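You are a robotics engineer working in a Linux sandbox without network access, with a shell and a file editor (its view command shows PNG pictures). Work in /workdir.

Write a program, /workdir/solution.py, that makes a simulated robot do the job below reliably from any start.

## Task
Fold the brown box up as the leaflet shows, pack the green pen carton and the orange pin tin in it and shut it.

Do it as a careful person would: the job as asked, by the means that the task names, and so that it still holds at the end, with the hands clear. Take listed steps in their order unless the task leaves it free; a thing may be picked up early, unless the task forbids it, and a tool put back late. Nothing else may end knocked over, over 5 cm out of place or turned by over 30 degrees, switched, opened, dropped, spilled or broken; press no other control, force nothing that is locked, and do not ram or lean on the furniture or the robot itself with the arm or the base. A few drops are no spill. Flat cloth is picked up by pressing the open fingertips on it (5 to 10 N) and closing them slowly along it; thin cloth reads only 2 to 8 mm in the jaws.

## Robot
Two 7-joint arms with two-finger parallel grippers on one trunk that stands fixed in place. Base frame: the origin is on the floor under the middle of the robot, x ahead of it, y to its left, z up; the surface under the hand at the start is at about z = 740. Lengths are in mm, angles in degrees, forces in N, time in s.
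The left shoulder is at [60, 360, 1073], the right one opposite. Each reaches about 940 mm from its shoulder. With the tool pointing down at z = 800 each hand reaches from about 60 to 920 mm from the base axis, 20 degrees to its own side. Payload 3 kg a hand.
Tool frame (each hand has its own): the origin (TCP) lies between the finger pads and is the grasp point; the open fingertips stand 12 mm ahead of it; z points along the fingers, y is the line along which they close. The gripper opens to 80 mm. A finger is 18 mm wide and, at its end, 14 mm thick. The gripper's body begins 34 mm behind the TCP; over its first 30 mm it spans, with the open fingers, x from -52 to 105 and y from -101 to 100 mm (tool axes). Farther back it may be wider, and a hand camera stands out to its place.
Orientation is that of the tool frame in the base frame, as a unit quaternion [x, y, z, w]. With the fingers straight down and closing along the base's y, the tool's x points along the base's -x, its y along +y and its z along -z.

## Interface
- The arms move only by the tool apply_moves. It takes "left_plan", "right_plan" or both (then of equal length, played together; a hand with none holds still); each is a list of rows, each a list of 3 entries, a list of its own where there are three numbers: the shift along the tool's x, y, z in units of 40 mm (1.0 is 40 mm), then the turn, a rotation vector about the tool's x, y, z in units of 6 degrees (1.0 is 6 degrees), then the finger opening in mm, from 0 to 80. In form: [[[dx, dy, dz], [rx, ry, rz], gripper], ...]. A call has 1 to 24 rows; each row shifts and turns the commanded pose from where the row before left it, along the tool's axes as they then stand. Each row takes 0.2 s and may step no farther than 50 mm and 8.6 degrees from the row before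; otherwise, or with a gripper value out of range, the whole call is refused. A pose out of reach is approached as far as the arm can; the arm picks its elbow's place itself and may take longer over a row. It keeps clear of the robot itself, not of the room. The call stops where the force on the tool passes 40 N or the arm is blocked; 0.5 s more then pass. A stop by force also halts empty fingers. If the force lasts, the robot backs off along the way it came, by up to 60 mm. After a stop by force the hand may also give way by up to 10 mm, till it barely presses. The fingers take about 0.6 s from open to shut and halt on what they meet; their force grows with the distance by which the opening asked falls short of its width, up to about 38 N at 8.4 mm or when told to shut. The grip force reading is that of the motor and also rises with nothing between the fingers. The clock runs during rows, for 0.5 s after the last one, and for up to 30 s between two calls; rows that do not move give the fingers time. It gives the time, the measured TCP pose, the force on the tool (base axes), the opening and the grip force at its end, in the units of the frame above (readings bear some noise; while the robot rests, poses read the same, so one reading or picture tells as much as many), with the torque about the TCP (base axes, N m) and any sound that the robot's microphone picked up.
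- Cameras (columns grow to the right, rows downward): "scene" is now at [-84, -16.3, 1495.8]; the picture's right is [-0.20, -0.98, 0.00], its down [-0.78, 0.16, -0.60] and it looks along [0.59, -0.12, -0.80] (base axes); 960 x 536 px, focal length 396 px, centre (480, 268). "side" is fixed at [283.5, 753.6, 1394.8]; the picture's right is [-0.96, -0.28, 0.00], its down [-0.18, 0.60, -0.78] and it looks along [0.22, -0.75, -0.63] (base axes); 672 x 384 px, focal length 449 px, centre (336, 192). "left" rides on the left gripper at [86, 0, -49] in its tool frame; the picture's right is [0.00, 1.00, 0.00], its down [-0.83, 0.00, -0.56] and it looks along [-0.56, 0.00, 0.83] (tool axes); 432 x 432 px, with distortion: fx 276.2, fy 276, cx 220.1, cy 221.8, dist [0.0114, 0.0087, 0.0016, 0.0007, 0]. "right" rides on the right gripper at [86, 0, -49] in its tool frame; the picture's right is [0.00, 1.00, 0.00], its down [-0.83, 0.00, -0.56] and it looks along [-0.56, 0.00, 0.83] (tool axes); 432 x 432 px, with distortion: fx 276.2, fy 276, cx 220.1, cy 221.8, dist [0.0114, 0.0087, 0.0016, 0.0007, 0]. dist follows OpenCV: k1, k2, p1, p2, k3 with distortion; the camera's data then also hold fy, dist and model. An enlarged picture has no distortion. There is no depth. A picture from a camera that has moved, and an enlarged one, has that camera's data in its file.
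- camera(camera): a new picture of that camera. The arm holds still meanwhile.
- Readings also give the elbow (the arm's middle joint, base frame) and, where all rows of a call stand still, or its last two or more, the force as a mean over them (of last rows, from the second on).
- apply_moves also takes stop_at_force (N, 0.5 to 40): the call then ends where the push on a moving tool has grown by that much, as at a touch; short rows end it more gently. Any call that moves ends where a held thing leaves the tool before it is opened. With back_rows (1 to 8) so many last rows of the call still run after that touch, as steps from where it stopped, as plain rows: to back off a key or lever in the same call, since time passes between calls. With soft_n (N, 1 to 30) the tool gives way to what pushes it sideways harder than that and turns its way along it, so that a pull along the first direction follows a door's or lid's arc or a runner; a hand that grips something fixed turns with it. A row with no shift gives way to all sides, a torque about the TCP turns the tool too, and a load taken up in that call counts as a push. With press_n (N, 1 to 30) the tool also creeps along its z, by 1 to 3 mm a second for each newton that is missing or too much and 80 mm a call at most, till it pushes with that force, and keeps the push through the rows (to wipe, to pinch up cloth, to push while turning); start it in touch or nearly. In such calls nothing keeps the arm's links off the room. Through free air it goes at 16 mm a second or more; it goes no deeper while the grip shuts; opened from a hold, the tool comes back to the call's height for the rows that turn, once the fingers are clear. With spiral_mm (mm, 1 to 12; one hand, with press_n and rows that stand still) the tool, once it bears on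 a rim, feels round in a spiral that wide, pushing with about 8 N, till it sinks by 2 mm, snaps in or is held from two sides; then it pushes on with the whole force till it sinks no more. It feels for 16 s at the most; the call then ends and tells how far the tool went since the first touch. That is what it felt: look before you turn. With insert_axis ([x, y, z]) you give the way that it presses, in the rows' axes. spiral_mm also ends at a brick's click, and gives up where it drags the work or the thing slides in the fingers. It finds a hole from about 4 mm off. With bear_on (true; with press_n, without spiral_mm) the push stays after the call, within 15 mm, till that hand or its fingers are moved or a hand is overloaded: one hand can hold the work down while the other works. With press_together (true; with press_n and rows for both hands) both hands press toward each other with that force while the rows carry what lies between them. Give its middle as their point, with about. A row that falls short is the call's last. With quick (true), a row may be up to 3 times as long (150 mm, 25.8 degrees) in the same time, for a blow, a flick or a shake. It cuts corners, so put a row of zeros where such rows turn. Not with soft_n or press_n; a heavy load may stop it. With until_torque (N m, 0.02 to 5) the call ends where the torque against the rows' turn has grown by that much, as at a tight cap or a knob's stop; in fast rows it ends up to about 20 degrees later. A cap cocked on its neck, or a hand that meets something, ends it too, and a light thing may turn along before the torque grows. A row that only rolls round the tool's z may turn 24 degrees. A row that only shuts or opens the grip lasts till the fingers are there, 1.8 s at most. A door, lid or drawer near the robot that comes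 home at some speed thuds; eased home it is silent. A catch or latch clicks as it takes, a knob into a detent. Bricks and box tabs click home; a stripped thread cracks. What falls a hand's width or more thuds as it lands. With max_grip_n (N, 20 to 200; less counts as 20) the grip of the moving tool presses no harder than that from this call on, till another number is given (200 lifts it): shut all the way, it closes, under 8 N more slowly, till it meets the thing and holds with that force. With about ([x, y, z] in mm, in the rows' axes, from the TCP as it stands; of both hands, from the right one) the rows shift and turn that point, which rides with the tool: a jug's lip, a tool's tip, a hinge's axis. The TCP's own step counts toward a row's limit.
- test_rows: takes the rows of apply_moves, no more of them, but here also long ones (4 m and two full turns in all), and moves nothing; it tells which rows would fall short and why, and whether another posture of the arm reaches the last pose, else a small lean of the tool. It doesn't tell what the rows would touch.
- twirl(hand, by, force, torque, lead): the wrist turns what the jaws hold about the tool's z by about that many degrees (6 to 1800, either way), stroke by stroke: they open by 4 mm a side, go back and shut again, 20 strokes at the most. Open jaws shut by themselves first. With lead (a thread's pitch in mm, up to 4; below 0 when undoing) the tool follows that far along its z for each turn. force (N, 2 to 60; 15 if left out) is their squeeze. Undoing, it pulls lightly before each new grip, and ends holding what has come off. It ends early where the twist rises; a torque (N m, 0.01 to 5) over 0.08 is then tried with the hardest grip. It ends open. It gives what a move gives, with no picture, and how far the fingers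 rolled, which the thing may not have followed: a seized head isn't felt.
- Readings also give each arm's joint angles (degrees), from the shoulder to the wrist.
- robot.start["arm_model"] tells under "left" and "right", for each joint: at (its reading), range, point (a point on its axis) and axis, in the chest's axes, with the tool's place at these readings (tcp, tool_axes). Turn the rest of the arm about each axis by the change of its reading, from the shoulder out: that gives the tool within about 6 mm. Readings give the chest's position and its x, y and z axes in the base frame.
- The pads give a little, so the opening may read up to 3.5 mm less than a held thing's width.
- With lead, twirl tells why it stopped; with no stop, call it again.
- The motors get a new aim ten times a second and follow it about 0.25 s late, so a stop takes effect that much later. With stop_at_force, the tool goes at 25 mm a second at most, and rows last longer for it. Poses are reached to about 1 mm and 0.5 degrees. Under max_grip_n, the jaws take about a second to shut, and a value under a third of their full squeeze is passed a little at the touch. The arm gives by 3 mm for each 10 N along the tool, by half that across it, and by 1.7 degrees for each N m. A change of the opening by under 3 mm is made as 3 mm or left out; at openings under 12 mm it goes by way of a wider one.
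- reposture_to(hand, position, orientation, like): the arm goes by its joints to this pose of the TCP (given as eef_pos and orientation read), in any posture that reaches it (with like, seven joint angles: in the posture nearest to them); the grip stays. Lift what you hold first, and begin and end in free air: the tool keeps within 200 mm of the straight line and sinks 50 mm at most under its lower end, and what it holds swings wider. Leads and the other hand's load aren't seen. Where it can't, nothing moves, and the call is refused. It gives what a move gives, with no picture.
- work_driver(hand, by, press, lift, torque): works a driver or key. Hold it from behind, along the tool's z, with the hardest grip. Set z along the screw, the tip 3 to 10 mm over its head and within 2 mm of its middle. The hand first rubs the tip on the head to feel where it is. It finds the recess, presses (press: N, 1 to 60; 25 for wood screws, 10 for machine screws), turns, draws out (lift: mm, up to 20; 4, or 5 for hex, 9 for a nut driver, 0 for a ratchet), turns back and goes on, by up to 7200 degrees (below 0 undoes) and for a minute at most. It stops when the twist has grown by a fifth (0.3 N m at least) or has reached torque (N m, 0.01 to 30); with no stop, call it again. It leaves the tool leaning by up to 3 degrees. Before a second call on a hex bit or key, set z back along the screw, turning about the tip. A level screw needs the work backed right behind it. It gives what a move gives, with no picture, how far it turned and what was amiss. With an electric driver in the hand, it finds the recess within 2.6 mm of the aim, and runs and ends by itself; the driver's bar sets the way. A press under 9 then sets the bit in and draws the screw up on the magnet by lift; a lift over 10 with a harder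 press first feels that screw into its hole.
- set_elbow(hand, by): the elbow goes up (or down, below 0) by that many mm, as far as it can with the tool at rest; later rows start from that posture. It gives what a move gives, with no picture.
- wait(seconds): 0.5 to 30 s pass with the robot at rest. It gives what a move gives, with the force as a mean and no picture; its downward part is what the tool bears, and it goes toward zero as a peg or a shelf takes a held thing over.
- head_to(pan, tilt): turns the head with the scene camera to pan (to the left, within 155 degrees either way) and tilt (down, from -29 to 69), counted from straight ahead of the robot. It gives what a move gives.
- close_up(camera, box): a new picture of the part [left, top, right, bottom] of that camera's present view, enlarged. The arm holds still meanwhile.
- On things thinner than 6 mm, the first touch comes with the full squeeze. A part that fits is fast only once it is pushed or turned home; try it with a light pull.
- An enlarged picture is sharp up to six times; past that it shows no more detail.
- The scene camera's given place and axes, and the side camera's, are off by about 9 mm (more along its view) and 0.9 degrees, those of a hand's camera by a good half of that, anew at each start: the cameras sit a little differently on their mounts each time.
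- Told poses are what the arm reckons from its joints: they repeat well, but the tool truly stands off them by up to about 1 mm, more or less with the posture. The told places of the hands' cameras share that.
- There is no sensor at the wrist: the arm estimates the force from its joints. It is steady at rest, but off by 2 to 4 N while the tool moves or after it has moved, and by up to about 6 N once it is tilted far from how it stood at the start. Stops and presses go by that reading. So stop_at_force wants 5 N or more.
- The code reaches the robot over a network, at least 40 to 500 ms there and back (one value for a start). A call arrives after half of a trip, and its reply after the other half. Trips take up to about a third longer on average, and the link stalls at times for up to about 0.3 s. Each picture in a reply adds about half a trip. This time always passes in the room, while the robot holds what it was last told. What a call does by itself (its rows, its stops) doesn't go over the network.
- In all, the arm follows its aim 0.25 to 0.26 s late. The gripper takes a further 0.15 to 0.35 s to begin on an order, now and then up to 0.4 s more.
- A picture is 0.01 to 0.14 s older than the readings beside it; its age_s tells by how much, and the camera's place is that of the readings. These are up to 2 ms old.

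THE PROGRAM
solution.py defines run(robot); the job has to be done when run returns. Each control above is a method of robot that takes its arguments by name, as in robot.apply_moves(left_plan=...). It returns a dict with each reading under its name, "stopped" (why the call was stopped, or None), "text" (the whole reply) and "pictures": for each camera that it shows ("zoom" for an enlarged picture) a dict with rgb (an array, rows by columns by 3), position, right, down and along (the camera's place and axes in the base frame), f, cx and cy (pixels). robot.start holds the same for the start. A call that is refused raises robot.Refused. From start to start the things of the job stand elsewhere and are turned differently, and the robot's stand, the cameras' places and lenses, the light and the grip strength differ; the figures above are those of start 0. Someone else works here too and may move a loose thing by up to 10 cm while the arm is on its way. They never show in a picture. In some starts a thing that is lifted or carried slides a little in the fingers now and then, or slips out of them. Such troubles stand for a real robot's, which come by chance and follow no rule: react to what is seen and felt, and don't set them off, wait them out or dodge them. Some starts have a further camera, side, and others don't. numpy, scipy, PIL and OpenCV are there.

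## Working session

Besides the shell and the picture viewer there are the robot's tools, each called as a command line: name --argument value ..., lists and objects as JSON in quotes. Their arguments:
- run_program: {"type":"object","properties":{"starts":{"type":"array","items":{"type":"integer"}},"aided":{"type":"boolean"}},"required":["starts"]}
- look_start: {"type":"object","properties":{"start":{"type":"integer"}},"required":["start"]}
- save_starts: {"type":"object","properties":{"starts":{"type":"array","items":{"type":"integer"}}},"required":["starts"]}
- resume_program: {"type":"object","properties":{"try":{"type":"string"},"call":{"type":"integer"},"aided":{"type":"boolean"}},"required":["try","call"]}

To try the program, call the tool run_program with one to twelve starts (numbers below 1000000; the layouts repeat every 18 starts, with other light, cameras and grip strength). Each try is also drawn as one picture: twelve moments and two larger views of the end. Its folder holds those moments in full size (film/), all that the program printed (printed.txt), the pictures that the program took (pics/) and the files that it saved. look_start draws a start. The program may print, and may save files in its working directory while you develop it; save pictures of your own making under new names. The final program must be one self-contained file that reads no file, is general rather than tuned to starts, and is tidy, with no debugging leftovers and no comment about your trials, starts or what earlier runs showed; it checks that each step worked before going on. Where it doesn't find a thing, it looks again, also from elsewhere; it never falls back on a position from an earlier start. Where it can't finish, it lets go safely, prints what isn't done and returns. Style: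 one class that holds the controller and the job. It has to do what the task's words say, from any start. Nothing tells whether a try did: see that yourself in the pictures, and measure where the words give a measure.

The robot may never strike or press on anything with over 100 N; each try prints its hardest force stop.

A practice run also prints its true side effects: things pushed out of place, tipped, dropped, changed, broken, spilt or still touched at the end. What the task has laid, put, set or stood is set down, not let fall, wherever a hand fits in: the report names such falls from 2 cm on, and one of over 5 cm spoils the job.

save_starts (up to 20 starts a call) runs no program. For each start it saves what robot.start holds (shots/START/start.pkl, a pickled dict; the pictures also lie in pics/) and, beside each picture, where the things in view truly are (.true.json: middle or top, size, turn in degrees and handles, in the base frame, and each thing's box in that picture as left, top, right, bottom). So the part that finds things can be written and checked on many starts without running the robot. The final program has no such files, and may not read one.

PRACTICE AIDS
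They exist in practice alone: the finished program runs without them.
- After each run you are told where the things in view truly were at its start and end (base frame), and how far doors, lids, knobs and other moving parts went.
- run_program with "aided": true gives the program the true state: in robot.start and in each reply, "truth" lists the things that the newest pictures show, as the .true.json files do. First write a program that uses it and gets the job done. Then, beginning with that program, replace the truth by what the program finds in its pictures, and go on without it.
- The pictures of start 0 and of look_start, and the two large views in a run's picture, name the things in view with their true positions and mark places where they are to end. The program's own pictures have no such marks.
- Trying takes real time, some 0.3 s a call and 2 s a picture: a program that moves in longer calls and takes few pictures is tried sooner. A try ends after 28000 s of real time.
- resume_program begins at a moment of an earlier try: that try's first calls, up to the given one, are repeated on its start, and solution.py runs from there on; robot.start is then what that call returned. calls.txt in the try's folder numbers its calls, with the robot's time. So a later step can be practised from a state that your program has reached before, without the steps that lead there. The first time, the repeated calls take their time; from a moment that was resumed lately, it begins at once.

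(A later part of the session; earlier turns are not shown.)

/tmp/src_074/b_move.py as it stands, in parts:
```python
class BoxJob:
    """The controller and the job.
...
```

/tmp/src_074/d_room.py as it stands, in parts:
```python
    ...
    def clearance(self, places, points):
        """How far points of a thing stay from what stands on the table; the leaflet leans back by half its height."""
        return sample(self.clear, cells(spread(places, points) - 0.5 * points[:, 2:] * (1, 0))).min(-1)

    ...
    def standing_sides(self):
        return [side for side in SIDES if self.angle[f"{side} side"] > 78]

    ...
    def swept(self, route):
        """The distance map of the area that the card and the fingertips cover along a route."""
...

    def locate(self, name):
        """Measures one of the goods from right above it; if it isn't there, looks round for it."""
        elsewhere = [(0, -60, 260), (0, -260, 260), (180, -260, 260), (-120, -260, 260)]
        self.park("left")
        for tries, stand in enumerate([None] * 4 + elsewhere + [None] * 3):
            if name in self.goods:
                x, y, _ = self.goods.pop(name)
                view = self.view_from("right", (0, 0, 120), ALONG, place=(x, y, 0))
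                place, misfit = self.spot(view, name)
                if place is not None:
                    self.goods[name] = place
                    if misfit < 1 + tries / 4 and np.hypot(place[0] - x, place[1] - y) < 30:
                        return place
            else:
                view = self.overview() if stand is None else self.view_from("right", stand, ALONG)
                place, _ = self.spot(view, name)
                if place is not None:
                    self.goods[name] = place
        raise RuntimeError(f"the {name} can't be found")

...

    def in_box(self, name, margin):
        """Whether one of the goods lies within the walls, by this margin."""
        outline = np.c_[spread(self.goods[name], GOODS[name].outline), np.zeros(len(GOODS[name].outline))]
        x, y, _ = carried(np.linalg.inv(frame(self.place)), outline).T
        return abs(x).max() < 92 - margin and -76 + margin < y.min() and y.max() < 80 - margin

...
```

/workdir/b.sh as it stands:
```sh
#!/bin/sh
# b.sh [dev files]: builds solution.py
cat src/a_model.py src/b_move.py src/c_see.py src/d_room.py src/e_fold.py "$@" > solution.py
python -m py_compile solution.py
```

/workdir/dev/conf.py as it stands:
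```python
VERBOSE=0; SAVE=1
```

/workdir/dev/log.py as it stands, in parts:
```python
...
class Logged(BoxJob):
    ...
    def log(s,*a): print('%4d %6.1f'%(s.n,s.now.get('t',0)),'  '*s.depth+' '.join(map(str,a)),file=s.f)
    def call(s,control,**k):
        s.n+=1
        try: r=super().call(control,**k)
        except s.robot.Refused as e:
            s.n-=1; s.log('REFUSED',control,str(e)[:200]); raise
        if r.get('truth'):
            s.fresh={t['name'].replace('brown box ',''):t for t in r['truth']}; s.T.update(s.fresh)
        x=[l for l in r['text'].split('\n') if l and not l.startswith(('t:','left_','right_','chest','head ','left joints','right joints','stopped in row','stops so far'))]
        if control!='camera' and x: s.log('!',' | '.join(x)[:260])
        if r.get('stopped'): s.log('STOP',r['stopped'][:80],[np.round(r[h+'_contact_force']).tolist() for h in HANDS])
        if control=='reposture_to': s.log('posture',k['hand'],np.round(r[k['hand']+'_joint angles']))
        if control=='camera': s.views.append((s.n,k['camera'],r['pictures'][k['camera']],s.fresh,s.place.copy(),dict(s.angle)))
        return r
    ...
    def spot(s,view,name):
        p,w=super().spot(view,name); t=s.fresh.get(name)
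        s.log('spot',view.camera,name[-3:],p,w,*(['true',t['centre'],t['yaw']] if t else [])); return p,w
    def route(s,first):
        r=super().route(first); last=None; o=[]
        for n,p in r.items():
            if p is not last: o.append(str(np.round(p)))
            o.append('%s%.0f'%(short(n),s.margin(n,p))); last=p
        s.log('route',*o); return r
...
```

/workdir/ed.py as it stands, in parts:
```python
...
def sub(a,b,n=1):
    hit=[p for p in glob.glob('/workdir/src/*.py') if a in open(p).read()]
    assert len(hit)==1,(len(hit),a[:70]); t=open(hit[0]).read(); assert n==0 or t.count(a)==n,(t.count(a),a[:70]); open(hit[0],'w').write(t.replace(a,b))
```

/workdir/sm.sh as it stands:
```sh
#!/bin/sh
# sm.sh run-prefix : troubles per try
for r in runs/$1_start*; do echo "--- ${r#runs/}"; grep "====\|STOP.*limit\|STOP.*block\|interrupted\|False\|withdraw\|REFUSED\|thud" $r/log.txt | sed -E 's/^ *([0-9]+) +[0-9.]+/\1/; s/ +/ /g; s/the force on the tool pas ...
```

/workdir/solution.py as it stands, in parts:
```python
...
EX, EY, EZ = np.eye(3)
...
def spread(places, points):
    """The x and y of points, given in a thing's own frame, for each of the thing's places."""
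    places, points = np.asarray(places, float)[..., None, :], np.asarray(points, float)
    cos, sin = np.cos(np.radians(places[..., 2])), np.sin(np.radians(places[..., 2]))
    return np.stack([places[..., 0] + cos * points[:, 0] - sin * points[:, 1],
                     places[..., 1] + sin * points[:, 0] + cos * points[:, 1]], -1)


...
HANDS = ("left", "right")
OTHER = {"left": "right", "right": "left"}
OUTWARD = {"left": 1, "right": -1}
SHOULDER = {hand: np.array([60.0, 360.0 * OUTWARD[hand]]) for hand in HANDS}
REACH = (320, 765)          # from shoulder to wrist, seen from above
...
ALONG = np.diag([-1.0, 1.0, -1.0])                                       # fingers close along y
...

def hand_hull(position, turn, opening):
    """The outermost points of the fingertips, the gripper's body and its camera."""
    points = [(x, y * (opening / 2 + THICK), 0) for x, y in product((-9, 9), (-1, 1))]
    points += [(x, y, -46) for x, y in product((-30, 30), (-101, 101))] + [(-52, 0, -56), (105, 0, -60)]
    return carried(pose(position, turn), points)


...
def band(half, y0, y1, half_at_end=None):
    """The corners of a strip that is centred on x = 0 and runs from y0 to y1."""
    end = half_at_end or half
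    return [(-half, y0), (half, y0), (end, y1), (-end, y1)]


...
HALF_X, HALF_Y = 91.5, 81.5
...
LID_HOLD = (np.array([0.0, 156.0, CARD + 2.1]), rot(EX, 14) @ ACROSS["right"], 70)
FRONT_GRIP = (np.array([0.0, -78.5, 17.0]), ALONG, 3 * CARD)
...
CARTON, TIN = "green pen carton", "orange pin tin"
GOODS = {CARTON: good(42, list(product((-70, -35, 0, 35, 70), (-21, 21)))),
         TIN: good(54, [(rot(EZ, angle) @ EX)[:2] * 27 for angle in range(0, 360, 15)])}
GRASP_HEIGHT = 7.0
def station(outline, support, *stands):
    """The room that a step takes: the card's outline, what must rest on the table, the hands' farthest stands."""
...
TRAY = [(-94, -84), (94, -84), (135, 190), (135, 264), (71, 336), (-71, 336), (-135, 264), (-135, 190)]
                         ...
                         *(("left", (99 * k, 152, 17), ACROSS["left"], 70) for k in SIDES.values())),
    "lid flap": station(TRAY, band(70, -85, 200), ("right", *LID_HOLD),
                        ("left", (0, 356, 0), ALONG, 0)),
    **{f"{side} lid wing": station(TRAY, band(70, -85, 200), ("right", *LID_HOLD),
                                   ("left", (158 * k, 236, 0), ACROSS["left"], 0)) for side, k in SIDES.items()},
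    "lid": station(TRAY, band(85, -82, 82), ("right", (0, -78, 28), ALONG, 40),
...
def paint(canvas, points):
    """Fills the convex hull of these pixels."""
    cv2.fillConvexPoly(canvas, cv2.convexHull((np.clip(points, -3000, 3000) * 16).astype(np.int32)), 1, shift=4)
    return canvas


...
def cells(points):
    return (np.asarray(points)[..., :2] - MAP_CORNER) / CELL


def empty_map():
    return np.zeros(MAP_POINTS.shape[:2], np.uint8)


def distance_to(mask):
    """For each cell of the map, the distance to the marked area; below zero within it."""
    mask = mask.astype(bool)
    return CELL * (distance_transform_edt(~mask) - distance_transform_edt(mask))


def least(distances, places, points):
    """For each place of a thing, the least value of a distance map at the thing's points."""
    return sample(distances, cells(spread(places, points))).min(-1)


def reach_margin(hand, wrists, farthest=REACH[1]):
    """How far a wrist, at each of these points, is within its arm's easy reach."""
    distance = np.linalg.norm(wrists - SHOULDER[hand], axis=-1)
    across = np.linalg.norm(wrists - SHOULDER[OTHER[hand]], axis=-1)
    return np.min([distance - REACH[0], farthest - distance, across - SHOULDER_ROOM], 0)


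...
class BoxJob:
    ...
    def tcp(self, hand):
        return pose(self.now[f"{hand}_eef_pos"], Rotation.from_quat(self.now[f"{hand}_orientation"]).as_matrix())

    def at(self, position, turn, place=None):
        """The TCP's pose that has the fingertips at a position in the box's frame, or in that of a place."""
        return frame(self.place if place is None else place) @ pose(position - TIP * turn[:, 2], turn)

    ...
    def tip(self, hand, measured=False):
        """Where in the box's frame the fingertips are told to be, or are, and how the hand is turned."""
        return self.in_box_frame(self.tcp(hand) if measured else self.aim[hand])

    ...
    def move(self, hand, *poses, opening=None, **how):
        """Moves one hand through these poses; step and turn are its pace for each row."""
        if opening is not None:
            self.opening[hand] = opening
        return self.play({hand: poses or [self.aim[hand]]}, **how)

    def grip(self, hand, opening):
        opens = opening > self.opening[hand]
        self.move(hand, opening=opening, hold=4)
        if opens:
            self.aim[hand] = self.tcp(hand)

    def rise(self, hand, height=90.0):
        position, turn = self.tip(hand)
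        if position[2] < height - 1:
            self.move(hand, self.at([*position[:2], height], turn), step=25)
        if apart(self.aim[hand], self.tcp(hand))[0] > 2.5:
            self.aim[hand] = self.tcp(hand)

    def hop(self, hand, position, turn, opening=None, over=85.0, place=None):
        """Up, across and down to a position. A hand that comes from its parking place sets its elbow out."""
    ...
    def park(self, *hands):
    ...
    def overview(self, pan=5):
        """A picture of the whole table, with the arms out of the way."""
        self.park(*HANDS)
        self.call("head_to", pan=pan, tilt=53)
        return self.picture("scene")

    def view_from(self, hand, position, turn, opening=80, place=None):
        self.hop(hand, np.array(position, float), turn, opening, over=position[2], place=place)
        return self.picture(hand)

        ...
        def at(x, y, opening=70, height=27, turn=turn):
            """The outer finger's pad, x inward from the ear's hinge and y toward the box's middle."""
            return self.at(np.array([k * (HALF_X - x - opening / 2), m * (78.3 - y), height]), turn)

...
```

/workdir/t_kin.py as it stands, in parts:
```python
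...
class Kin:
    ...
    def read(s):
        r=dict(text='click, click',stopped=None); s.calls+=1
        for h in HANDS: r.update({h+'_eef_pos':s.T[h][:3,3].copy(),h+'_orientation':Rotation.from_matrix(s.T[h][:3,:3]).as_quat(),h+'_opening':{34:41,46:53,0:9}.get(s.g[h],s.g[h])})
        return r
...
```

```bash
cd /workdir && cat > /tmp/e.py <<'EOF'
from ed import sub
s=open('src/d_room.py').read()
a=s.index('    def locate(self'); b=s.index('    def in_box(self')
new='''    def hand_for(self, place):
        """The right hand works at a place unless that is too near its shoulder; the other one is parked."""
        hand = "right" if np.linalg.norm(place[:2] - SHOULDER["right"]) > REACH[0] else "left"
        self.park(OTHER[hand])
        return hand

    def locate(self, name):
        """Measures one of the goods from right above it; if it isn't there, looks round for it."""
        elsewhere = [(0, -60, 260), (0, -260, 260), (180, -260, 260), (-120, -260, 260)]
        for tries, stand in enumerate([None] * 4 + elsewhere + [None] * 3):
            if name in self.goods:
                last = self.goods.pop(name)
                view = self.view_from(self.hand_for(last), (0, 0, 120), ALONG, place=(*last[:2], 0))
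                place, misfit = self.spot(view, name)
                if place is not None:
                    self.goods[name] = place
                    if misfit < 1 + tries / 4 and np.linalg.norm((place - last)[:2]) < 30:
                        return place
            else:
                view = self.overview() if stand is None else self.view_from(
                    self.hand_for(spread(self.place, [stand])[0]), stand, ALONG)
                place, _ = self.spot(view, name)
                if place is not None:
                    self.goods[name] = place
        raise RuntimeError(f"the {name} can't be found")

    def grasp_margin(self, hand, name, places, box):
        """How clear a hand on one of the goods stays of other things, of the other one and of the box's walls."""
        hull = hand_hull(GRASP_HEIGHT * EZ, ALONG, GOODS[name].width + 16)
        walls = paint(empty_map(), cells(spread(box, band(HALF_X + 3, -HALF_Y - 3, HALF_Y))))
        margins = [self.clearance(places, hull * (1, 1, 0.3)), reach_margin(hand, places[:, :2], 790)]
        if self.standing_sides() or box is not self.place:
            margins.append(least(distance_to(walls), places, hull[:8]))
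        for other in self.goods.keys() - {name}:
            taken = distance_to(paint(empty_map(), cells(spread(self.goods[other], GOODS[other].outline))))
            margins.append(least(taken, places, np.vstack([GOODS[name].outline, hull[:4, :2]])) - 5)
        return np.min(margins, 0)

    def pick(self, hand, name):
        """Takes one of the goods, just located, and tells the hand's place."""
        x, y, yaw = self.goods[name]
        yaws = [yaw] if name == CARTON else -OUTWARD[hand] * np.arange(-30, 121, 15)
        places = np.array([(x, y, handy(hand, yaw)) for yaw in yaws])
        place = places[np.argmax(np.minimum(self.grasp_margin(hand, name, places, self.place), 20)
                                 - 0.02 * abs(places[:, 2] + 45 * OUTWARD[hand]))]
        inside = self.in_box(name, 0) and self.angle["front wall"] > 45
        self.hop(hand, 32 * EZ, ALONG, GOODS[name].width + (10 if inside else 16), place=place)
        if self.move(hand, self.at((13 if inside else GRASP_HEIGHT + 1) * EZ, ALONG, place), step=4, feel=12):
            raise InterruptedError("the fingers met something")
        self.grip(hand, GOODS[name].width - 8)
        if not self.holds(hand, name):
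            raise InterruptedError(f"the {name} isn't in the fingers")
        return place

    def holds(self, hand, name):
        return abs(self.now[f"{hand}_opening"] - GOODS[name].width + 1.5) < 4

    def lower(self, hand, name, place, height):
        """Brings what a hand holds to a place, and tells whether it gets down to this height there."""
        over = 80 if self.standing_sides() else 36
        place = (*place[:2], handy(hand, place[2]))
        with suppress(InterruptedError):
            self.hop(hand, over * EZ, ALONG, over=over, place=place)
            if self.holds(hand, name):
                self.move(hand, self.at(height * EZ, ALONG, place), step=4, feel=10)
                return self.tip(hand, measured=True)[0][2] < height + 12
        return False

    def carry(self, name, goal, height):
        """Sets one of the goods down at a goal or, if something is in the way, back where it lay."""
        hand = self.hand_for(self.goods[name])
        origin = self.pick(hand, name)
        self.carrying = True
        if not self.lower(hand, name, goal, height) and self.holds(hand, name):
            self.lower(hand, name, origin, GRASP_HEIGHT)
        self.carrying = False
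        self.goods[name] = np.append(self.tcp(hand)[:2, 3], goal[2])
        self.grip(hand, GOODS[name].width + 10)
        self.rise(hand)
        self.park("left")

    def put_aside(self, name, route):
        """Sets one of the goods down clear of the box's route, unless it is clear or no place is better."""
        area, outline, origin = self.swept(route), GOODS[name].outline, self.locate(name)
        gap = least(area, origin, outline)
        places = np.array(list(product(range(240, 840, 12), range(-420, int(route["lid"][1]) + 70, 12),
                                       range(-30, 121, 15))), float)
        safety = np.min([least(self.support, places, outline) - 10,
                         self.grasp_margin("right", name, places, route["lid"]),
                         reach_margin(self.hand_for(origin), places[:, :2], 790)], 0)
        room = np.min([least(area, places, outline) - 10, safety, 6 * safety], 0)
        place = places[np.argmax(np.minimum(room, 20) - 0.02 * np.linalg.norm(places[:, :2] - origin[:2], axis=1))]
        if gap >= 5 or least(area, place, outline) < gap + 10:
            return True
        self.carry(name, place, GRASP_HEIGHT + 0.5)
        return np.linalg.norm(place[:2] - self.locate(name)[:2]) < 20

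'''
open('src/d_room.py','w').write(s[:a]+new+s[b:])
sub('''def hand_hull(''','''def handy(hand, yaw):
    """Of a yaw and its opposite, the one that suits this hand's wrist."""
    return OUTWARD[hand] * (45 - (45 - OUTWARD[hand] * yaw) % 180)


def hand_hull(''')
sub('''    "lid flap": station(TRAY, band(70, -85, 200), ("right", *LID_HOLD),
                        ("left", (0, 356, 0), ALONG, 0)),
    **{f"{side} lid wing": station(TRAY, band(70, -85, 200), ("right", *LID_HOLD),
''','''    "lid flap": station(TRAY, band(70, -85, 200), ("right", *LID_HOLD), ("right", *FRONT_GRIP),
                        ("left", (0, 356, 0), ALONG, 0)),
    **{f"{side} lid wing": station(TRAY, band(70, -85, 200), ("right", *LID_HOLD), ("right", *FRONT_GRIP),
''')
EOF
PYTHONPATH=. python /tmp/e.py; python - <<'EOF'
s=open('/workdir/dev/log.py').read()
s=s.replace("        if r.get('stopped'): s.log(","        if 'out of reach' in r['text'] or 'leant' in r['text']: s.log('joints',*[np.round(s.now[h+'_joint angles']).astype(int).tolist() for h in HANDS],*[np.round(s.tip(h,True)[0]) for h in HANDS])\n        if r.get('stopped'): s.log(")
open('/workdir/dev/log.py','w').write(s)
EOF
./b.sh dev/log.py; awk 'length>120' src/*.py; python -c "
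from solution import *
print([handy('right',y) for y in (-50,-30,0,90,130,170,-170)],[handy('left',y) for y in (-140,-120,0,40,90,170,-170)])"; grep -n "self.look(\"right\")" -B3 -A3 src/d_room.py | sed -n 1,12p; cat t_aside.py | head -40
```

```text
[130, -30, 0, 90, 130, -10, 10] [40, -120, 0, 40, -90, -10, 10]
191-    def pack(self, name):
192-        """Lays one of the goods in the box: the carton toward the front, the tin behind it."""
193-        y, yaw = (-17, 0) if name == CARTON else (36, 90)
194:        self.look("right")
195-        self.locate(name)
196-        if not self.in_box(name, 5):
197-            self.carry(name, [*spread(self.place, [(0, y)])[0], self.place[2] + yaw], 13)
198:            self.look("right")
199-            self.locate(name)
200-        if self.in_box(name, 5):
201-            del self.goods[name]
import pickle,sys,time,glob,numpy as np,cv2
exec(open('solution.py').read())
np.set_printoptions(precision=0,suppress=True,linewidth=200)
class Fake: start=pickle.load(open('shots/0/start.pkl','rb'))
seen={}
for f in sorted(glob.glob('runs/0[4-9]*_start*/state2.pkl')): seen[int(f.split('start')[1].split('/')[0])]=f
for i,f in sorted(seen.items()):
    d=pickle.load(open(f,'rb')); j=BoxJob(Fake); j.place=d['place']; j.clear=d['clear']; j.support=d['support']; j.goods=d['goods']
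    c=max(product(SIDES,HANDS),key=lambda c:min(j.margin(c,j.place),30)+12*(c[1]=='right'))
    R=j.route([c,*((o,'right') for o in SIDES if o!=c[0]),'front']); area=j.swept(R); print(i,f[5:8],end=' '); last=None
    for n,p in R.items():
        if p is not last: print(p,end=' ')
        print(short(n)+'%.0f'%j.margin(n,p),end=' '); last=p
    j.pick=lambda n:0; j.locate=lambda n:j.goods[n]
    def put(n,p,*a,**k): j.goods[n]=p
    j.put=put; t=time.time()
    for n in GOODS:
        print('|',end=' ')
        if n in j.goods and least(area,j.goods[n],GOODS[n].outline)<5:
            j.put_aside(n,R); p=j.goods[n]
            print(p,'%.0f %.0f %.0f'%(least(area,p,GOODS[n].outline),least(j.support,p,GOODS[n].outline),j.grasp_margin(n,p[None],R['lid'])[0]),end='')
    print(' t%.1f'%(time.time()-t))
```

```bash
cd /workdir && cat > dev/left.py <<'EOF'

_hf=BoxJob.hand_for
def _left(s,place):
    if int(re.findall(r'\d+',os.getcwd())[-1])>=5000 and reach_margin('left',np.array(place[:2]),740)>0 and place[1]>-190:
        s.park('right'); return 'left'
    return _hf(s,place)
Logged.hand_for=_left
EOF
./b.sh dev/log.py dev/left.py; python -c "print([n%18 for n in (382,400,418,436,5003,5006)])"
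```

```text
[4, 4, 4, 4, 17, 2]
```

run_program --starts '[382,400,418,436,5003,5006]' --aided true

```text
start 382: the program ran to its end; ended at 1264 s after 551 calls; force stops 1, the hardest at 40 N; side effects: none; picture: runs/079_start382/film.png
truly, at the start (base frame, mm): brown box middle [413.0, 92.0, 742.0], turned -17.0 degrees; green pen carton middle [379.0, -244.0, 749.0], turned -30.0 degrees; brown box inside top [413.0, 93.0, 743.0], turned -17.0 degrees; orange pin tin middle [516.0, -177.0, 749.0], turned -36.0 degrees; box leaflet middle [720.0, 52.0, 873.0], turned -93.0 degrees; brown box right back ear middle [558.0, 161.0, 742.0], turned to -0.0 degrees (shut 90.0, open 0.0); brown box right lid wing middle [578.0, 269.0, 742.0], turned to -0.0 degrees (shut 90.0, open 0.0); brown box right side middle [527.0, 58.0, 742.0], turned to -0.0 degrees (shut 90.0, open 0.0); brown box back wall middle [444.0, 196.0, 742.0], turned to -0.1 degrees (shut 90.0, open 0.0); brown box lid middle [474.0, 296.0, 742.0], turned to 0.1 degrees (shut 90.0, open 0.0); brown box right front ear middle [496.0, -45.0, 742.0], turned to 0.0 degrees (shut 90.0, open 0.0); brown box lid flap middle [502.0, 391.0, 741.0], turned to -0.0 degrees (shut 90.0, open 0.0); brown box inner wall middle [364.0, -72.0, 742.0], turned to 0.0 degrees (shut 90.0, open 0.0); brown box wall top middle [373.0, -43.0, 742.0], turned to -0.0 degrees (shut 90.0, open 0.0); brown box left back ear middle [329.0, 229.0, 742.0], turned to -0.0 degrees (shut 90.0, open 0.0); brown box left lid wing middle [371.0, 330.0, 742.0], turned to -0.0 degrees (shut 90.0, open 0.0)
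truly, at the end (base frame, mm): brown box middle [371.0, 49.0, 741.0], turned 1.0 degrees; green pen carton middle [373.0, 32.0, 752.0], turned 1.0 degrees; brown box inside top [371.0, 51.0, 743.0], turned 1.0 degrees; orange pin tin middle [372.0, 86.0, 752.0], turned 55.0 degrees; thumb nut middle [530.0, 600.0, 747.0], turned 90.0 degrees; die spring middle [610.0, 600.0, 752.0], turned 90.0 degrees; press bar middle [710.0, 600.0, 760.0], turned -94.0 degrees
truly, parts that move: brown box right back ear turns from 90 (shut) to 0 (open) degrees: -0 at the start, -47.5 to 161.6 on the way, 89.5 at the end; brown box right lid wing turns from 90 (shut) to 0 (open) degrees: -0 at the start, -0 to 165 on the way, 96.7 at the end; brown box right side turns from 90 (shut) to 0 (open) degrees: -0 at the start, -0 to 151.8 on the way, 91.1 at the end; brown box back wall turns from 90 (shut) to 0 (open) degrees: -0.1 at the start, -0.6 to 90.6 on the way, 87.9 at the end; brown box lid turns from 90 (shut) to 0 (open) degrees: 0.1 at the start, -0.5 to 94.6 on the way, 94.6 at the end; brown box right front ear turns from 90 (shut) to 0 (open) degrees: 0 at the start, -47.6 to 154.7 on the way, 89.6 at the end; brown box lid flap turns from 90 (shut) to 0 (open) degrees: -0 at the start, -0 to 107 on the way, 85.2 at the end; brown box inner wall turns from 90 (shut) to 0 (open) degrees: 0 at the start, 0 to 111.3 on the way, 89.7 at the end
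The box is folded, packed and shut.
calls 551 t 1263.5

start 400: the program ran to its end; ended at 1116 s after 564 calls; force stops 0; side effects: none; picture: runs/079_start400/film.png
truly, at the start (base frame, mm): brown box middle [413.0, 92.0, 742.0], turned -17.0 degrees; green pen carton middle [379.0, -244.0, 749.0], turned -30.0 degrees; brown box inside top [413.0, 93.0, 743.0], turned -17.0 degrees; orange pin tin middle [516.0, -177.0, 749.0], turned -36.0 degrees; brown box right lid wing middle [578.0, 269.0, 742.0], turned to -0.0 degrees (shut 90.0, open 0.0); box leaflet middle [720.0, 52.0, 873.0], turned -93.0 degrees; brown box right back ear middle [558.0, 161.0, 742.0], turned to -0.0 degrees (shut 90.0, open 0.0); brown box lid middle [474.0, 296.0, 742.0], turned to 0.1 degrees (shut 90.0, open 0.0); brown box back wall middle [444.0, 196.0, 742.0], turned to -0.1 degrees (shut 90.0, open 0.0); brown box lid flap middle [502.0, 391.0, 741.0], turned to -0.0 degrees (shut 90.0, open 0.0); brown box right side middle [527.0, 58.0, 742.0], turned to -0.0 degrees (shut 90.0, open 0.0); brown box left lid wing middle [371.0, 330.0, 742.0], turned to -0.0 degrees (shut 90.0, open 0.0); brown box left back ear middle [329.0, 229.0, 742.0], turned to -0.0 degrees (shut 90.0, open 0.0); brown box right front ear middle [496.0, -45.0, 742.0], turned to 0.0 degrees (shut 90.0, open 0.0); brown box inner wall middle [364.0, -72.0, 742.0], turned to 0.0 degrees (shut 90.0, open 0.0); brown box wall top middle [373.0, -43.0, 742.0], turned to -0.0 degrees (shut 90.0, open 0.0)
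truly, at the end (base frame, mm): brown box middle [419.0, -201.0, 741.0], turned -1.0 degrees; green pen carton middle [419.0, -219.0, 752.0], turned -1.0 degrees; brown box inside top [419.0, -200.0, 743.0], turned -1.0 degrees; orange pin tin middle [421.0, -165.0, 752.0], turned 68.0 degrees; thumb nut middle [530.0, 600.0, 747.0], turned 90.0 degrees; brown box wall top middle [419.0, -280.0, 797.0], turned to 81.8 degrees (shut 90.0, open 0.0); die spring middle [610.0, 600.0, 752.0], turned 90.0 degrees; brown box front wall middle [419.0, -283.0, 769.0], turned to 89.6 degrees (shut 90.0, open 0.0); brown box inner wall middle [419.0, -276.0, 770.0], turned to 97.4 degrees (shut 90.0, open 0.0); brown box left front ear middle [357.0, -279.0, 769.0], turned to 89.6 degrees (shut 90.0, open 0.0); brown box lid flap middle [419.0, -272.0, 767.0], turned to 85.2 degrees (shut 90.0, open 0.0); brown box right front ear middle [480.0, -280.0, 769.0], turned to 89.6 degrees (shut 90.0, open 0.0); brown box lid middle [419.0, -194.0, 793.0], turned to 94.6 degrees (shut 90.0, open 0.0); press bar middle [710.0, 600.0, 760.0], turned -94.0 degrees
truly, parts that move: brown box right lid wing turns from 90 (shut) to 0 (open) degrees: -0 at the start, -0 to 161.2 on the way, 93.8 at the end; brown box right back ear turns from 90 (shut) to 0 (open) degrees: -0 at the start, -51.4 to 161.5 on the way, 89.5 at the end; brown box lid turns from 90 (shut) to 0 (open) degrees: 0.1 at the start, -0.7 to 94.6 on the way, 94.6 at the end; brown box back wall turns from 90 (shut) to 0 (open) degrees: -0.1 at the start, -0.8 to 90.6 on the way, 87.9 at the end; brown box lid flap turns from 90 (shut) to 0 (open) degrees: -0 at the start, -0 to 106.1 on the way, 85.2 at the end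; brown box right side turns from 90 (shut) to 0 (open) degrees: -0 at the start, -0 to 152.9 on the way, 90.6 at the end; brown box left lid wing turns from 90 (shut) to 0 (open) degrees: -0 at the start, -0 to 162.1 on the way, 94.3 at the end; brown box left back ear turns from 90 (shut) to 0 (open) degrees: -0 at the start, -43.9 to 159.3 on the way, 89.5 at the end
The box is folded, packed and shut.
calls 564 t 1116.5

start 418: the program ran to its end; ended at 1011 s after 459 calls; force stops 0; side effects: none; picture: runs/079_start418/film.png
truly, at the start (base frame, mm): brown box middle [413.0, 91.0, 742.0], turned -17.0 degrees; green pen carton middle [379.0, -244.0, 749.0], turned -30.0 degrees; brown box inside top [414.0, 93.0, 743.0], turned -17.0 degrees; orange pin tin middle [515.0, -177.0, 749.0], turned -36.0 degrees; box leaflet middle [720.0, 52.0, 873.0], turned -93.0 degrees; brown box right back ear middle [558.0, 161.0, 742.0], turned to -0.0 degrees (shut 90.0, open 0.0); brown box right side middle [527.0, 57.0, 742.0], turned to -0.0 degrees (shut 90.0, open 0.0); brown box back wall middle [444.0, 196.0, 742.0], turned to -0.1 degrees (shut 90.0, open 0.0); brown box right lid wing middle [578.0, 268.0, 742.0], turned to -0.0 degrees (shut 90.0, open 0.0); brown box lid middle [474.0, 296.0, 742.0], turned to 0.1 degrees (shut 90.0, open 0.0); brown box right front ear middle [496.0, -46.0, 742.0], turned to 0.0 degrees (shut 90.0, open 0.0); brown box front wall middle [382.0, -13.0, 742.0], turned to 0.0 degrees (shut 90.0, open 0.0); brown box left back ear middle [330.0, 228.0, 742.0], turned to -0.0 degrees (shut 90.0, open 0.0); brown box left side middle [299.0, 125.0, 742.0], turned to -0.0 degrees (shut 90.0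, open 0.0); brown box wall top middle [373.0, -43.0, 742.0], turned to -0.0 degrees (shut 90.0, open 0.0); brown box left lid wing middle [371.0, 330.0, 742.0], turned to -0.0 degrees (shut 90.0, open 0.0)
truly, at the end (base frame, mm): brown box middle [372.0, 48.0, 741.0], turned 1.0 degrees; green pen carton middle [372.0, 31.0, 752.0], turned 1.0 degrees; brown box inside top [372.0, 49.0, 743.0], turned 1.0 degrees; orange pin tin middle [370.0, 85.0, 752.0], turned 55.0 degrees; thumb nut middle [530.0, 600.0, 747.0], turned 90.0 degrees; die spring middle [610.0, 600.0, 752.0], turned 90.0 degrees; press bar middle [710.0, 600.0, 760.0], turned -94.0 degrees
truly, parts that move: brown box right back ear turns from 90 (shut) to 0 (open) degrees: -0 at the start, -44 to 160.9 on the way, 89.5 at the end; brown box right side turns from 90 (shut) to 0 (open) degrees: -0 at the start, -0 to 150.9 on the way, 91 at the end; brown box back wall turns from 90 (shut) to 0 (open) degrees: -0.1 at the start, -2.4 to 90.5 on the way, 87.8 at the end; brown box right lid wing turns from 90 (shut) to 0 (open) degrees: -0 at the start, -0 to 160.3 on the way, 93.9 at the end; brown box lid turns from 90 (shut) to 0 (open) degrees: 0.1 at the start, -1 to 94 on the way, 94 at the end; brown box right front ear turns from 90 (shut) to 0 (open) degrees: 0 at the start, -44.1 to 155.1 on the way, 89.6 at the end; brown box front wall turns from 90 (shut) to 0 (open) degrees: 0 at the start, 0 to 90.5 on the way, 89.5 at the end; brown box left back ear turns from 90 (shut) to 0 (open) degrees: -0 at the start, -36.1 to 158.2 on the way, 89.5 at the end
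The box is folded, packed and shut.
calls 459 t 1010.5

start 436: the program ran to its end; ended at 1112 s after 539 calls; force stops 1, the hardest at 40 N; side effects: none; picture: runs/079_start436/film.png
truly, at the start (base frame, mm): brown box middle [413.0, 91.0, 742.0], turned -17.0 degrees; green pen carton middle [379.0, -244.0, 749.0], turned -30.0 degrees; brown box inside top [414.0, 93.0, 743.0], turned -17.0 degrees; orange pin tin middle [515.0, -177.0, 749.0], turned -36.0 degrees; brown box right lid wing middle [578.0, 268.0, 742.0], turned to -0.0 degrees (shut 90.0, open 0.0); brown box right back ear middle [558.0, 161.0, 742.0], turned to -0.0 degrees (shut 90.0, open 0.0); brown box lid middle [474.0, 296.0, 742.0], turned to 0.1 degrees (shut 90.0, open 0.0); brown box back wall middle [444.0, 196.0, 742.0], turned to -0.1 degrees (shut 90.0, open 0.0); box leaflet middle [720.0, 52.0, 873.0], turned -93.0 degrees; brown box right side middle [527.0, 57.0, 742.0], turned to -0.0 degrees (shut 90.0, open 0.0); brown box lid flap middle [502.0, 391.0, 741.0], turned to -0.0 degrees (shut 90.0, open 0.0); brown box left lid wing middle [371.0, 330.0, 742.0], turned to -0.0 degrees (shut 90.0, open 0.0); brown box left back ear middle [330.0, 228.0, 742.0], turned to -0.0 degrees (shut 90.0, open 0.0); brown box right front ear middle [496.0, -46.0, 742.0], turned to 0.0 degrees (shut 90.0, open 0.0); brown box inner wall middle [364.0, -72.0, 742.0], turned to 0.0 degrees (shut 90.0, open 0.0); brown box wall top middle [373.0, -43.0, 742.0], turned to -0.0 degrees (shut 90.0, open 0.0)
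truly, at the end (base frame, mm): brown box middle [411.0, -202.0, 741.0], turned 0.0 degrees; green pen carton middle [411.0, -219.0, 752.0], turned 0.0 degrees; brown box inside top [411.0, -200.0, 743.0], turned 0.0 degrees; orange pin tin middle [411.0, -164.0, 752.0], turned 55.0 degrees; thumb nut middle [530.0, 600.0, 747.0], turned 90.0 degrees; brown box wall top middle [411.0, -280.0, 797.0], turned to 83.7 degrees (shut 90.0, open 0.0); die spring middle [610.0, 600.0, 752.0], turned 90.0 degrees; brown box front wall middle [411.0, -284.0, 769.0], turned to 89.5 degrees (shut 90.0, open 0.0); brown box inner wall middle [411.0, -277.0, 770.0], turned to 95.5 degrees (shut 90.0, open 0.0); brown box left front ear middle [349.0, -280.0, 769.0], turned to 89.6 degrees (shut 90.0, open 0.0); brown box right front ear middle [473.0, -280.0, 769.0], turned to 89.6 degrees (shut 90.0, open 0.0); brown box lid flap middle [411.0, -272.0, 767.0], turned to 85.4 degrees (shut 90.0, open 0.0); brown box lid middle [411.0, -195.0, 793.0], turned to 94.4 degrees (shut 90.0, open 0.0); press bar middle [710.0, 600.0, 760.0], turned -94.0 degrees
truly, parts that move: brown box right lid wing turns from 90 (shut) to 0 (open) degrees: -0 at the start, -0 to 163 on the way, 95.1 at the end; brown box right back ear turns from 90 (shut) to 0 (open) degrees: -0 at the start, -46.9 to 161 on the way, 89.5 at the end; brown box lid turns from 90 (shut) to 0 (open) degrees: 0.1 at the start, -0.7 to 94.4 on the way, 94.4 at the end; brown box back wall turns from 90 (shut) to 0 (open) degrees: -0.1 at the start, -1.5 to 90.6 on the way, 87.9 at the end; brown box right side turns from 90 (shut) to 0 (open) degrees: -0 at the start, -0 to 151.6 on the way, 90.9 at the end; brown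 box lid flap turns from 90 (shut) to 0 (open) degrees: -0 at the start, -0.1 to 108.2 on the way, 85.4 at the end; brown box left lid wing turns from 90 (shut) to 0 (open) degrees: -0 at the start, -0 to 163.8 on the way, 95.6 at the end; brown box left back ear turns from 90 (shut) to 0 (open) degrees: -0 at the start, -44.8 to 162.5 on the way, 89.5 at the end
The box is folded, packed and shut.
calls 539 t 1112.1

start 5003: the program ran to its end; ended at 1138 s after 470 calls; force stops 1, the hardest at 52 N; side effects: none; picture: runs/079_start5003/film.png
truly, at the start (base frame, mm): brown box middle [448.0, 276.0, 741.0], turned -13.0 degrees; green pen carton middle [404.0, -44.0, 749.0], turned 102.0 degrees; brown box inside top [449.0, 278.0, 743.0], turned -13.0 degrees; orange pin tin middle [624.0, 46.0, 749.0], turned 79.0 degrees; brown box left back ear middle [357.0, 408.0, 741.0], turned to 0.0 degrees (shut 90.0, open 0.0); brown box left side middle [332.0, 303.0, 741.0], turned to 0.0 degrees (shut 90.0, open 0.0); brown box right front ear middle [540.0, 144.0, 741.0], turned to -0.0 degrees (shut 90.0, open 0.0); brown box back wall middle [473.0, 382.0, 741.0], turned to -0.0 degrees (shut 90.0, open 0.0); box leaflet middle [855.0, 193.0, 873.0], turned -105.0 degrees; brown box left lid wing middle [392.0, 512.0, 741.0], turned to 0.0 degrees (shut 90.0, open 0.0); brown box left front ear middle [308.0, 198.0, 741.0], turned to -0.0 degrees (shut 90.0, open 0.0); brown box lid middle [497.0, 484.0, 741.0], turned to 0.0 degrees (shut 90.0, open 0.0); brown box front wall middle [424.0, 169.0, 741.0], turned to -0.0 degrees (shut 90.0, open 0.0); brown box inner wall middle [410.0, 110.0, 741.0], turned to -0.0 degrees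 (shut 90.0, open 0.0); brown box right back ear middle [589.0, 354.0, 741.0], turned to 0.0 degrees (shut 90.0, open 0.0); brown box wall top middle [417.0, 139.0, 741.0], turned to -0.0 degrees (shut 90.0, open 0.0)
truly, at the end (base frame, mm): brown box middle [512.0, 80.0, 741.0], turned 2.0 degrees; green pen carton middle [514.0, 63.0, 752.0], turned -178.0 degrees; brown box inside top [512.0, 82.0, 743.0], turned 2.0 degrees; orange pin tin middle [512.0, 118.0, 752.0], turned -159.0 degrees; thumb nut middle [580.0, 800.0, 747.0], turned 90.0 degrees
truly, parts that move: brown box left back ear turns from 90 (shut) to 0 (open) degrees: 0 at the start, -35.7 to 160.2 on the way, 89.5 at the end; brown box left side turns from 90 (shut) to 0 (open) degrees: 0 at the start, 0 to 148.8 on the way, 90.5 at the end; brown box right front ear turns from 90 (shut) to 0 (open) degrees: -0 at the start, -31.8 to 152.8 on the way, 89.6 at the end; brown box back wall turns from 90 (shut) to 0 (open) degrees: -0 at the start, -0.4 to 90.6 on the way, 87.9 at the end; brown box left lid wing turns from 90 (shut) to 0 (open) degrees: 0 at the start, 0 to 164.8 on the way, 96.8 at the end; brown box left front ear turns from 90 (shut) to 0 (open) degrees: -0 at the start, -35.8 to 154.6 on the way, 89.6 at the end; brown box lid turns from 90 (shut) to 0 (open) degrees: 0 at the start, -0.5 to 94.6 on the way, 94.6 at the end; brown box front wall turns from 90 (shut) to 0 (open) degrees: -0 at the start, -0 to 90.5 on the way, 89.5 at the end
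The box is folded, packed and shut.
calls 469 t 1137.7

start 5006: the program ran to its end; ended at 205 s after 109 calls; force stops 0; side effects: none; picture: runs/079_start5006/film.png
truly, at the start (base frame, mm): brown box middle [463.0, 215.0, 741.0], turned -18.0 degrees; green pen carton middle [331.0, -44.0, 749.0], turned -58.0 degrees; brown box inside top [464.0, 217.0, 743.0], turned -18.0 degrees; orange pin tin middle [500.0, -65.0, 749.0], turned -158.0 degrees; brown box lid middle [530.0, 418.0, 741.0], turned to 0.0 degrees (shut 90.0, open 0.0); brown box back wall middle [497.0, 319.0, 741.0], turned to -0.0 degrees (shut 90.0, open 0.0); brown box right lid wing middle [634.0, 387.0, 741.0], turned to 0.0 degrees (shut 90.0, open 0.0); brown box right back ear middle [610.0, 280.0, 741.0], turned to 0.0 degrees (shut 90.0, open 0.0); brown box left lid wing middle [428.0, 455.0, 741.0], turned to 0.0 degrees (shut 90.0, open 0.0); brown box left back ear middle [384.0, 354.0, 741.0], turned to 0.0 degrees (shut 90.0, open 0.0); brown box lid flap middle [561.0, 512.0, 741.0], turned to 0.0 degrees (shut 90.0, open 0.0); brown box right side middle [576.0, 178.0, 741.0], turned to 0.0 degrees (shut 90.0, open 0.0); brown box right front ear middle [542.0, 76.0, 741.0], turned to -0.0 degrees (shut 90.0, open 0.0); brown box left side middle [350.0, 252.0, 741.0], turned to 0.0 degrees (shut 90.0, open 0.0); box leaflet middle [776.0, 148.0, 873.0], turned -79.0 degrees; brown box inner wall middle [410.0, 53.0, 741.0], turned to -0.0 degrees (shut 90.0, open 0.0)
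truly, at the end (base frame, mm): brown box middle [467.0, 213.0, 741.0], turned -18.0 degrees; green pen carton middle [696.0, -98.0, 749.0], turned -120.0 degrees; brown box inside top [468.0, 215.0, 743.0], turned -18.0 degrees; orange pin tin middle [262.0, -106.0, 749.0], turned -113.0 degrees; brown box left lid wing middle [431.0, 453.0, 742.0], turned to 0.0 degrees (shut 90.0, open 0.0); brown box lid flap middle [563.0, 511.0, 742.0], turned to -0.0 degrees (shut 90.0, open 0.0); brown box left back ear middle [388.0, 352.0, 748.0], turned to 0.0 degrees (shut 90.0, open 0.0); brown box lid middle [533.0, 416.0, 742.0], turned to -0.0 degrees (shut 90.0, open 0.0); thumb nut middle [530.0, 750.0, 747.0], turned 90.0 degrees; brown box back wall middle [501.0, 317.0, 742.0], turned to 0.0 degrees (shut 90.0, open 0.0); brown box right lid wing middle [637.0, 387.0, 742.0], turned to 1.4 degrees (shut 90.0, open 0.0); brown box left side middle [355.0, 250.0, 748.0], turned to 14.2 degrees (shut 90.0, open 0.0); die spring middle [610.0, 750.0, 752.0], turned 90.0 degrees
truly, parts that move: brown box lid turns from 90 (shut) to 0 (open) degrees: 0 at the start, 0 to 0 on the way, -0 at the end; brown box back wall turns from 90 (shut) to 0 (open) degrees: -0 at the start, -0 to -0 on the way, 0 at the end; brown box right lid wing turns from 90 (shut) to 0 (open) degrees: 0 at the start, 0 to 1.4 on the way, 1.4 at the end; brown box right back ear turns from 90 (shut) to 0 (open) degrees: 0 at the start, 0 to 0.1 on the way, 0.1 at the end; brown box left lid wing turns from 90 (shut) to 0 (open) degrees: 0 at the start, 0 to 0 on the way, 0 at the end; brown box left back ear turns from 90 (shut) to 0 (open) degrees: 0 at the start, 0 to 0 on the way, 0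 at the end; brown box lid flap turns from 90 (shut) to 0 (open) degrees: 0 at the start, 0 to 0 on the way, -0 at the end; brown box right side turns from 90 (shut) to 0 (open) degrees: 0 at the start, 0 to 1.4 on the way, 1.3 at the end
Stopped: there is no room to work. Not done: folding one side up; folding the other side up; folding the front ears in; rolling the front wall over them; folding the back ears in; folding the lid's flap; folding the lid's left wing; folding the lid's right wing; folding the back wall up; packing the green pen carton; packing the orange pin tin; shutting the lid.
calls 109 t 205.3
```

```bash
cd /workdir && ./sm.sh 079 | cut -c1-160 | uniq; grep -H "out of reach\|leant\|joints" runs/079_*/log.txt | sed -E 's/runs\/([0-9]+)_start([0-9]+)\/log.txt: *([0-9]+) +[0-9.]+ +/\2:\3 /; s/ hand out of reach, approached as far as the arm can: row [0-9]+//; s/the arm would meet//g; s/  +/ /g' | cut -c1-150 | head -40; sed -E 's/^ *([0-9]+) +[0-9.]+/\1/; s/  +/ /g' runs/079_start5006/log.txt | awk '/==== 2 /{q=1} q' | grep -v "spot\|posture\|> pick\|> lower" | cut -c1-150 | head -40
```

```text
--- 079_start382
[0@0] [1@23] [2@25] [3@77] [4@113] [5@157] 
   241 => False [5@241] [6@292] 
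   315 interrupted: the left hand falls short 
   315 > withdraw [6@325] 
   347 STOP row 2 (right hand): LIMIT at 40 N [7@368] [8@391] [9@416] [10@454] [11@485] [12@503] [13@521] 
--- 079_start400
[0@0] [1@23] [2@25] 
   79 => False [2@79] [3@102] [4@137] [5@181] [6@232] 
   255 STOP row 12 (right hand): the arm was blocked (hand on something outside); [[-1.0, 1.0 
   255 interrupted: row 12 (right hand): the arm was blocked (hand on something 
   255 > withdraw [6@267] 
   276 > withdraw [6@287] [7@329] 
   361 => False [7@361] 
   386 => False [7@386] [8@409] [9@434] [10@458] [11@498] [12@516] [13@534] 
--- 079_start418
[0@0] 
   3 match scene False [1@23] [2@25] [3@77] [4@112] [5@156] [6@211] 
   243 match left False 
   251 interrupted: the other hand had to let go 
   251 > withdraw [6@256] [7@278] [8@301] [9@325] [10@362] [11@393] [12@411] [13@429] 
--- 079_start436
[0@0] [1@23] [2@25] 
   81 => False [2@81] 
   103 STOP row 9 (left hand): LIMIT at 40 N 
   103 interrupted: row 9 (left hand): LIMIT a 
   103 > withdraw [2@115] [3@141] [4@176] [5@220] [6@272] 
   299 STOP row 2 (right hand): the arm was blocked (hand on something outside); [[-0.0, -1.0 
   299 interrupted: row 2 (right hand): the arm was blocked (hand on something  
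   299 > withdraw [6@311] 
   320 > withdraw [6@331] [7@362] [8@385] [9@409] [10@433] [11@473] [12@491] [13@509] 
--- 079_start5003
[0@0] [1@23] [2@25] 
   47 interrupted: the fingers met something 
   47 > withdraw [3@98] [4@134] [5@167] [6@218] [7@251] [8@274] [9@299] [10@336] [11@367] [12@394] 
   395 REFUSED reposture_to it found no way there; nothing moved 
   398 STOP row 3 (right hand): LIMIT at 52 N 
   398 > withdraw [12@409] [13@436] 
--- 079_start5006
[0@0] [1@23] [2@25] 
   75 interrupted: the right hand falls short 
   75 > withdraw [2@85] 
   103 > withdraw 
382:315 ! left (row 10: the other arm; short by 8.0 mm and 0.0 degrees)
382:315 joints [8, 50, 54, 121, -63, 44, 26] [9, 8, 4, 160, -2, 12, -88] [-94. 91. 27.] [ -1. -79. 58.]
382:321 ! left (row 1: the other arm; short by 3.0 mm and 0.0 degrees)
382:321 joints [7, 49, 55, 122, -62, 44, 25] [8, -3, 5, 161, 1, 22, -90] [-93. 91. 35.] [ -2. -79. 111.]
382:322 ! left (row 1: the other arm; short by 24.0 mm and 0.0 degrees)
382:322 joints [7, 49, 55, 122, -62, 44, 25] [8, -3, 5, 161, 1, 22, -90] [-94. 90. 36.] [ -2. -79. 111.]
400:255 ! the left wrist leant on something, up to 11 N
400:255 joints [9, 54, 54, 116, -64, 47, 25] [-19, 9, 27, 160, -19, 13, -75] [-86. 67. 27.] [ 0. -80. 59.]
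400:308 ! the left wrist leant on something, up to 8 N
400:308 joints [24, 43, 38, 117, -45, 36, 15] [-28, 11, 35, 158, -25, 14, -71] [-85. 59. 27.] [ 1. -80. 58.]
400:309 ! the left wrist leant on something, up to 14 N
400:309 joints [24, 43, 38, 117, -44, 36, 15] [-28, 11, 35, 158, -25, 14, -71] [-85. 59. 27.] [ 1. -81. 58.]
400:310 ! the left wrist leant on something, up to 13 N
400:310 joints [24, 43, 38, 117, -44, 36, 15] [-28, 11, 35, 158, -25, 14, -71] [-85. 59. 27.] [ 1. -81. 58.]
400:311 ! the left wrist leant on something, up to 13 N
400:311 joints [24, 43, 38, 116, -44, 36, 14] [-28, 11, 35, 158, -25, 14, -71] [-73. 58. 27.] [ 2. -80. 58.]
400:314 ! left (row 4: the other arm; short by 22.0 mm and 0.0 degrees)
400:314 joints [14, 28, 50, 118, -30, 46, 4] [-28, 11, 35, 158, -25, 14, -71] [-67. 58. 155.] [ 2. -80. 58.]
418:235 ! left (row 1: the other arm; short by 3.0 mm and 0.0 degrees)
418:235 joints [9, 54, 55, 116, -64, 48, 25] [-21, 10, 29, 159, -21, 14, -74] [-85. 66. 27.] [ -1. -80. 58.]
418:241 ! left (row 4: the other arm; short by 23.0 mm and 0.0 degrees)
418:241 joints [-3, 44, 70, 118, -51, 57, 17] [-21, 10, 29, 159, -21, 14, -74] [-68. 66. 154.] [ 0. -79. 58.]
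436:297 ! the left wrist leant on something, up to 37 N | hardest press of base, trunk or arm so far: 36 N
436:297 joints [26, 42, 37, 116, -43, 36, 14] [-28, 11, 34, 158, -27, 14, -70] [-86. 56. 27.] [ -1. -82. 58.]
436:298 ! the left wrist leant on something, up to 30 N | hardest press of base, trunk or arm so far: 36 N
436:298 joints [26, 42, 37, 116, -43, 36, 14] [-28, 11, 34, 158, -27, 14, -70] [-85. 55. 27.] [ -1. -82. 58.]
436:299 ! the left wrist leant on something, up to 29 N | hardest press of base, trunk or arm so far: 36 N
436:299 joints [26, 42, 37, 116, -43, 36, 14] [-28, 10, 34, 158, -27, 14, -69] [-82. 55. 26.] [ -1. -82. 58.]
5003:396 ! right (row 1: the other arm; short by 10.0 mm and 0.0 degrees)
5003:396 joints [-32, 41, 65, 125, -52, 50, 68] [-39, 31, 80, 120, -35, 59, -32] [ 0. -10. 112.] [ 1. -117. 242.]
5003:398 ! the left wrist leant on something, up to 17 N
5003:398 joints [-35, 46, 71, 124, -56, 59, 71] [-40, 30, 81, 120, -35, 59, -33] [ -1. -3. 123.] [ -0. -114. 249.]
5003:402 ! right (row 1: the other arm; short by 8.0 mm and 0.0 degrees)
5003:402 joints [-35, 46, 71, 124, -57, 58, 71] [-43, 47, 93, 116, -49, 74, -23] [ 0. -5. 123.] [ 1. -116. 284.]
5003:406 ! left (row 1: the other arm; short by 8.0 mm and 0.0 degrees)
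5003:406 joints [-42, 71, 88, 122, -74, 82, 78] [-43, 47, 93, 116, -49, 74, -23] [ -0. -7. 158.] [ 1. -116. 284.]
5006:75 ! right (row 14: the other arm; short by 4.0 mm and 1.0 degrees)
5006:75 joints [-34, 40, 37, 128, -54, 29, 28] [20, 66, 56, 92, -53, 55, 19] [82. 97. 3.] [-144. -0. 37.]
5006:77 ! right (row 1: the other arm; short by 12.0 mm and 0.0 degrees)
5006:77 joints [-34, 40, 37, 128, -54, 29, 28] [20, 66, 56, 91, -53, 55, 19] [81. 96. 3.] [-140. 0. 38.]
25 ==== 2 folding one side up
25 route [463. 215. -18.] LSR-8 [430. 30. -12.] RSR27 F31 BE25 LF39 [530. -60. 6.] LLW28 [390. -10. 0.] RLW31 L30
25 > put_aside green pen carton
43 > put_aside orange pin tin
63 > hold left [78. 95. 3.] 80
66 . l cmd [78. 95. -3.7] off [0.8 0.8 6.3] a0.4 F [-4. 2. 18.] o 79.5 g0
70 match right True est [463.3 215.1 -18.4] | err [ 0.1 0.3 -0.1] 
70 > lift right left side 0
70 > push_edge right [-146.7 0. 0. ] [-1. 0. 0.] 5.3
74 ~ [465. 215. -18. 0.]
74 . r cmd [-153.2 0. 0.2] off [-4.7 0.2 0.2] a0.3 F [-6. -1. 2.] o 0.0 g31
74 = (array([-153.2, 0. , 0.2]), np.float64(4.727619025288362))
75 ! right hand out of reach, approached as far as the arm can: row 14 (row 14: the arm would meet the other arm; short by 4.0 mm and 1.0 degrees)
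75 joints [-34, 40, 37, 128, -54, 29, 28] [20, 66, 56, 92, -53, 55, 19] [82. 97. 3.] [-144. -0. 37.]
75 interrupted: the right hand falls short
75 > withdraw
76 ~ LS=14 [470. 213. -18. 0.]
77 ! right hand out of reach, approached as far as the arm can: row 1 (row 1: the arm would meet the other arm; short by 12.0 mm and 0.0 degrees)
77 joints [-34, 40, 37, 128, -54, 29, 28] [20, 66, 56, 91, -53, 55, 19] [81. 96. 3.] [-140. 0. 38.]
78 . l cmd [77.5 95.2 -3.7] off [3.9 1.1 6.5] a0.6 F [ 3. -1. 15.] o 79.2 g0
79 ~ [467. 213. -18. 0.]
85 ==== 2 folding one side up
85 route [463. 215. -18.] RSR-32 [460. 30. 0.] LSR55 F39 BE30 LF55 [530. -60. 6.] LLW28 [390. -10. 0.] RLW31 L30
85 > put_aside orange pin tin
99 . l cmd [-162.5 288.3 307.7] off [-2.6 -0. -2.5] a0.4 F [ 0. -2. -0.] o 64.5 g0 j [-124. 83. 119. 142. -62. 101. -21.]
103 > withdraw
109 mount {'scene': array([-1.7, -1. , 7.5, 0.3, 0.5, 0.3]), 'left': array([ 0.1, 0.3, -5.8, 0.9, 0.8, 0.5]), 'right': array([-1.6, -0.9, 3.7, 0.2, 0.
```

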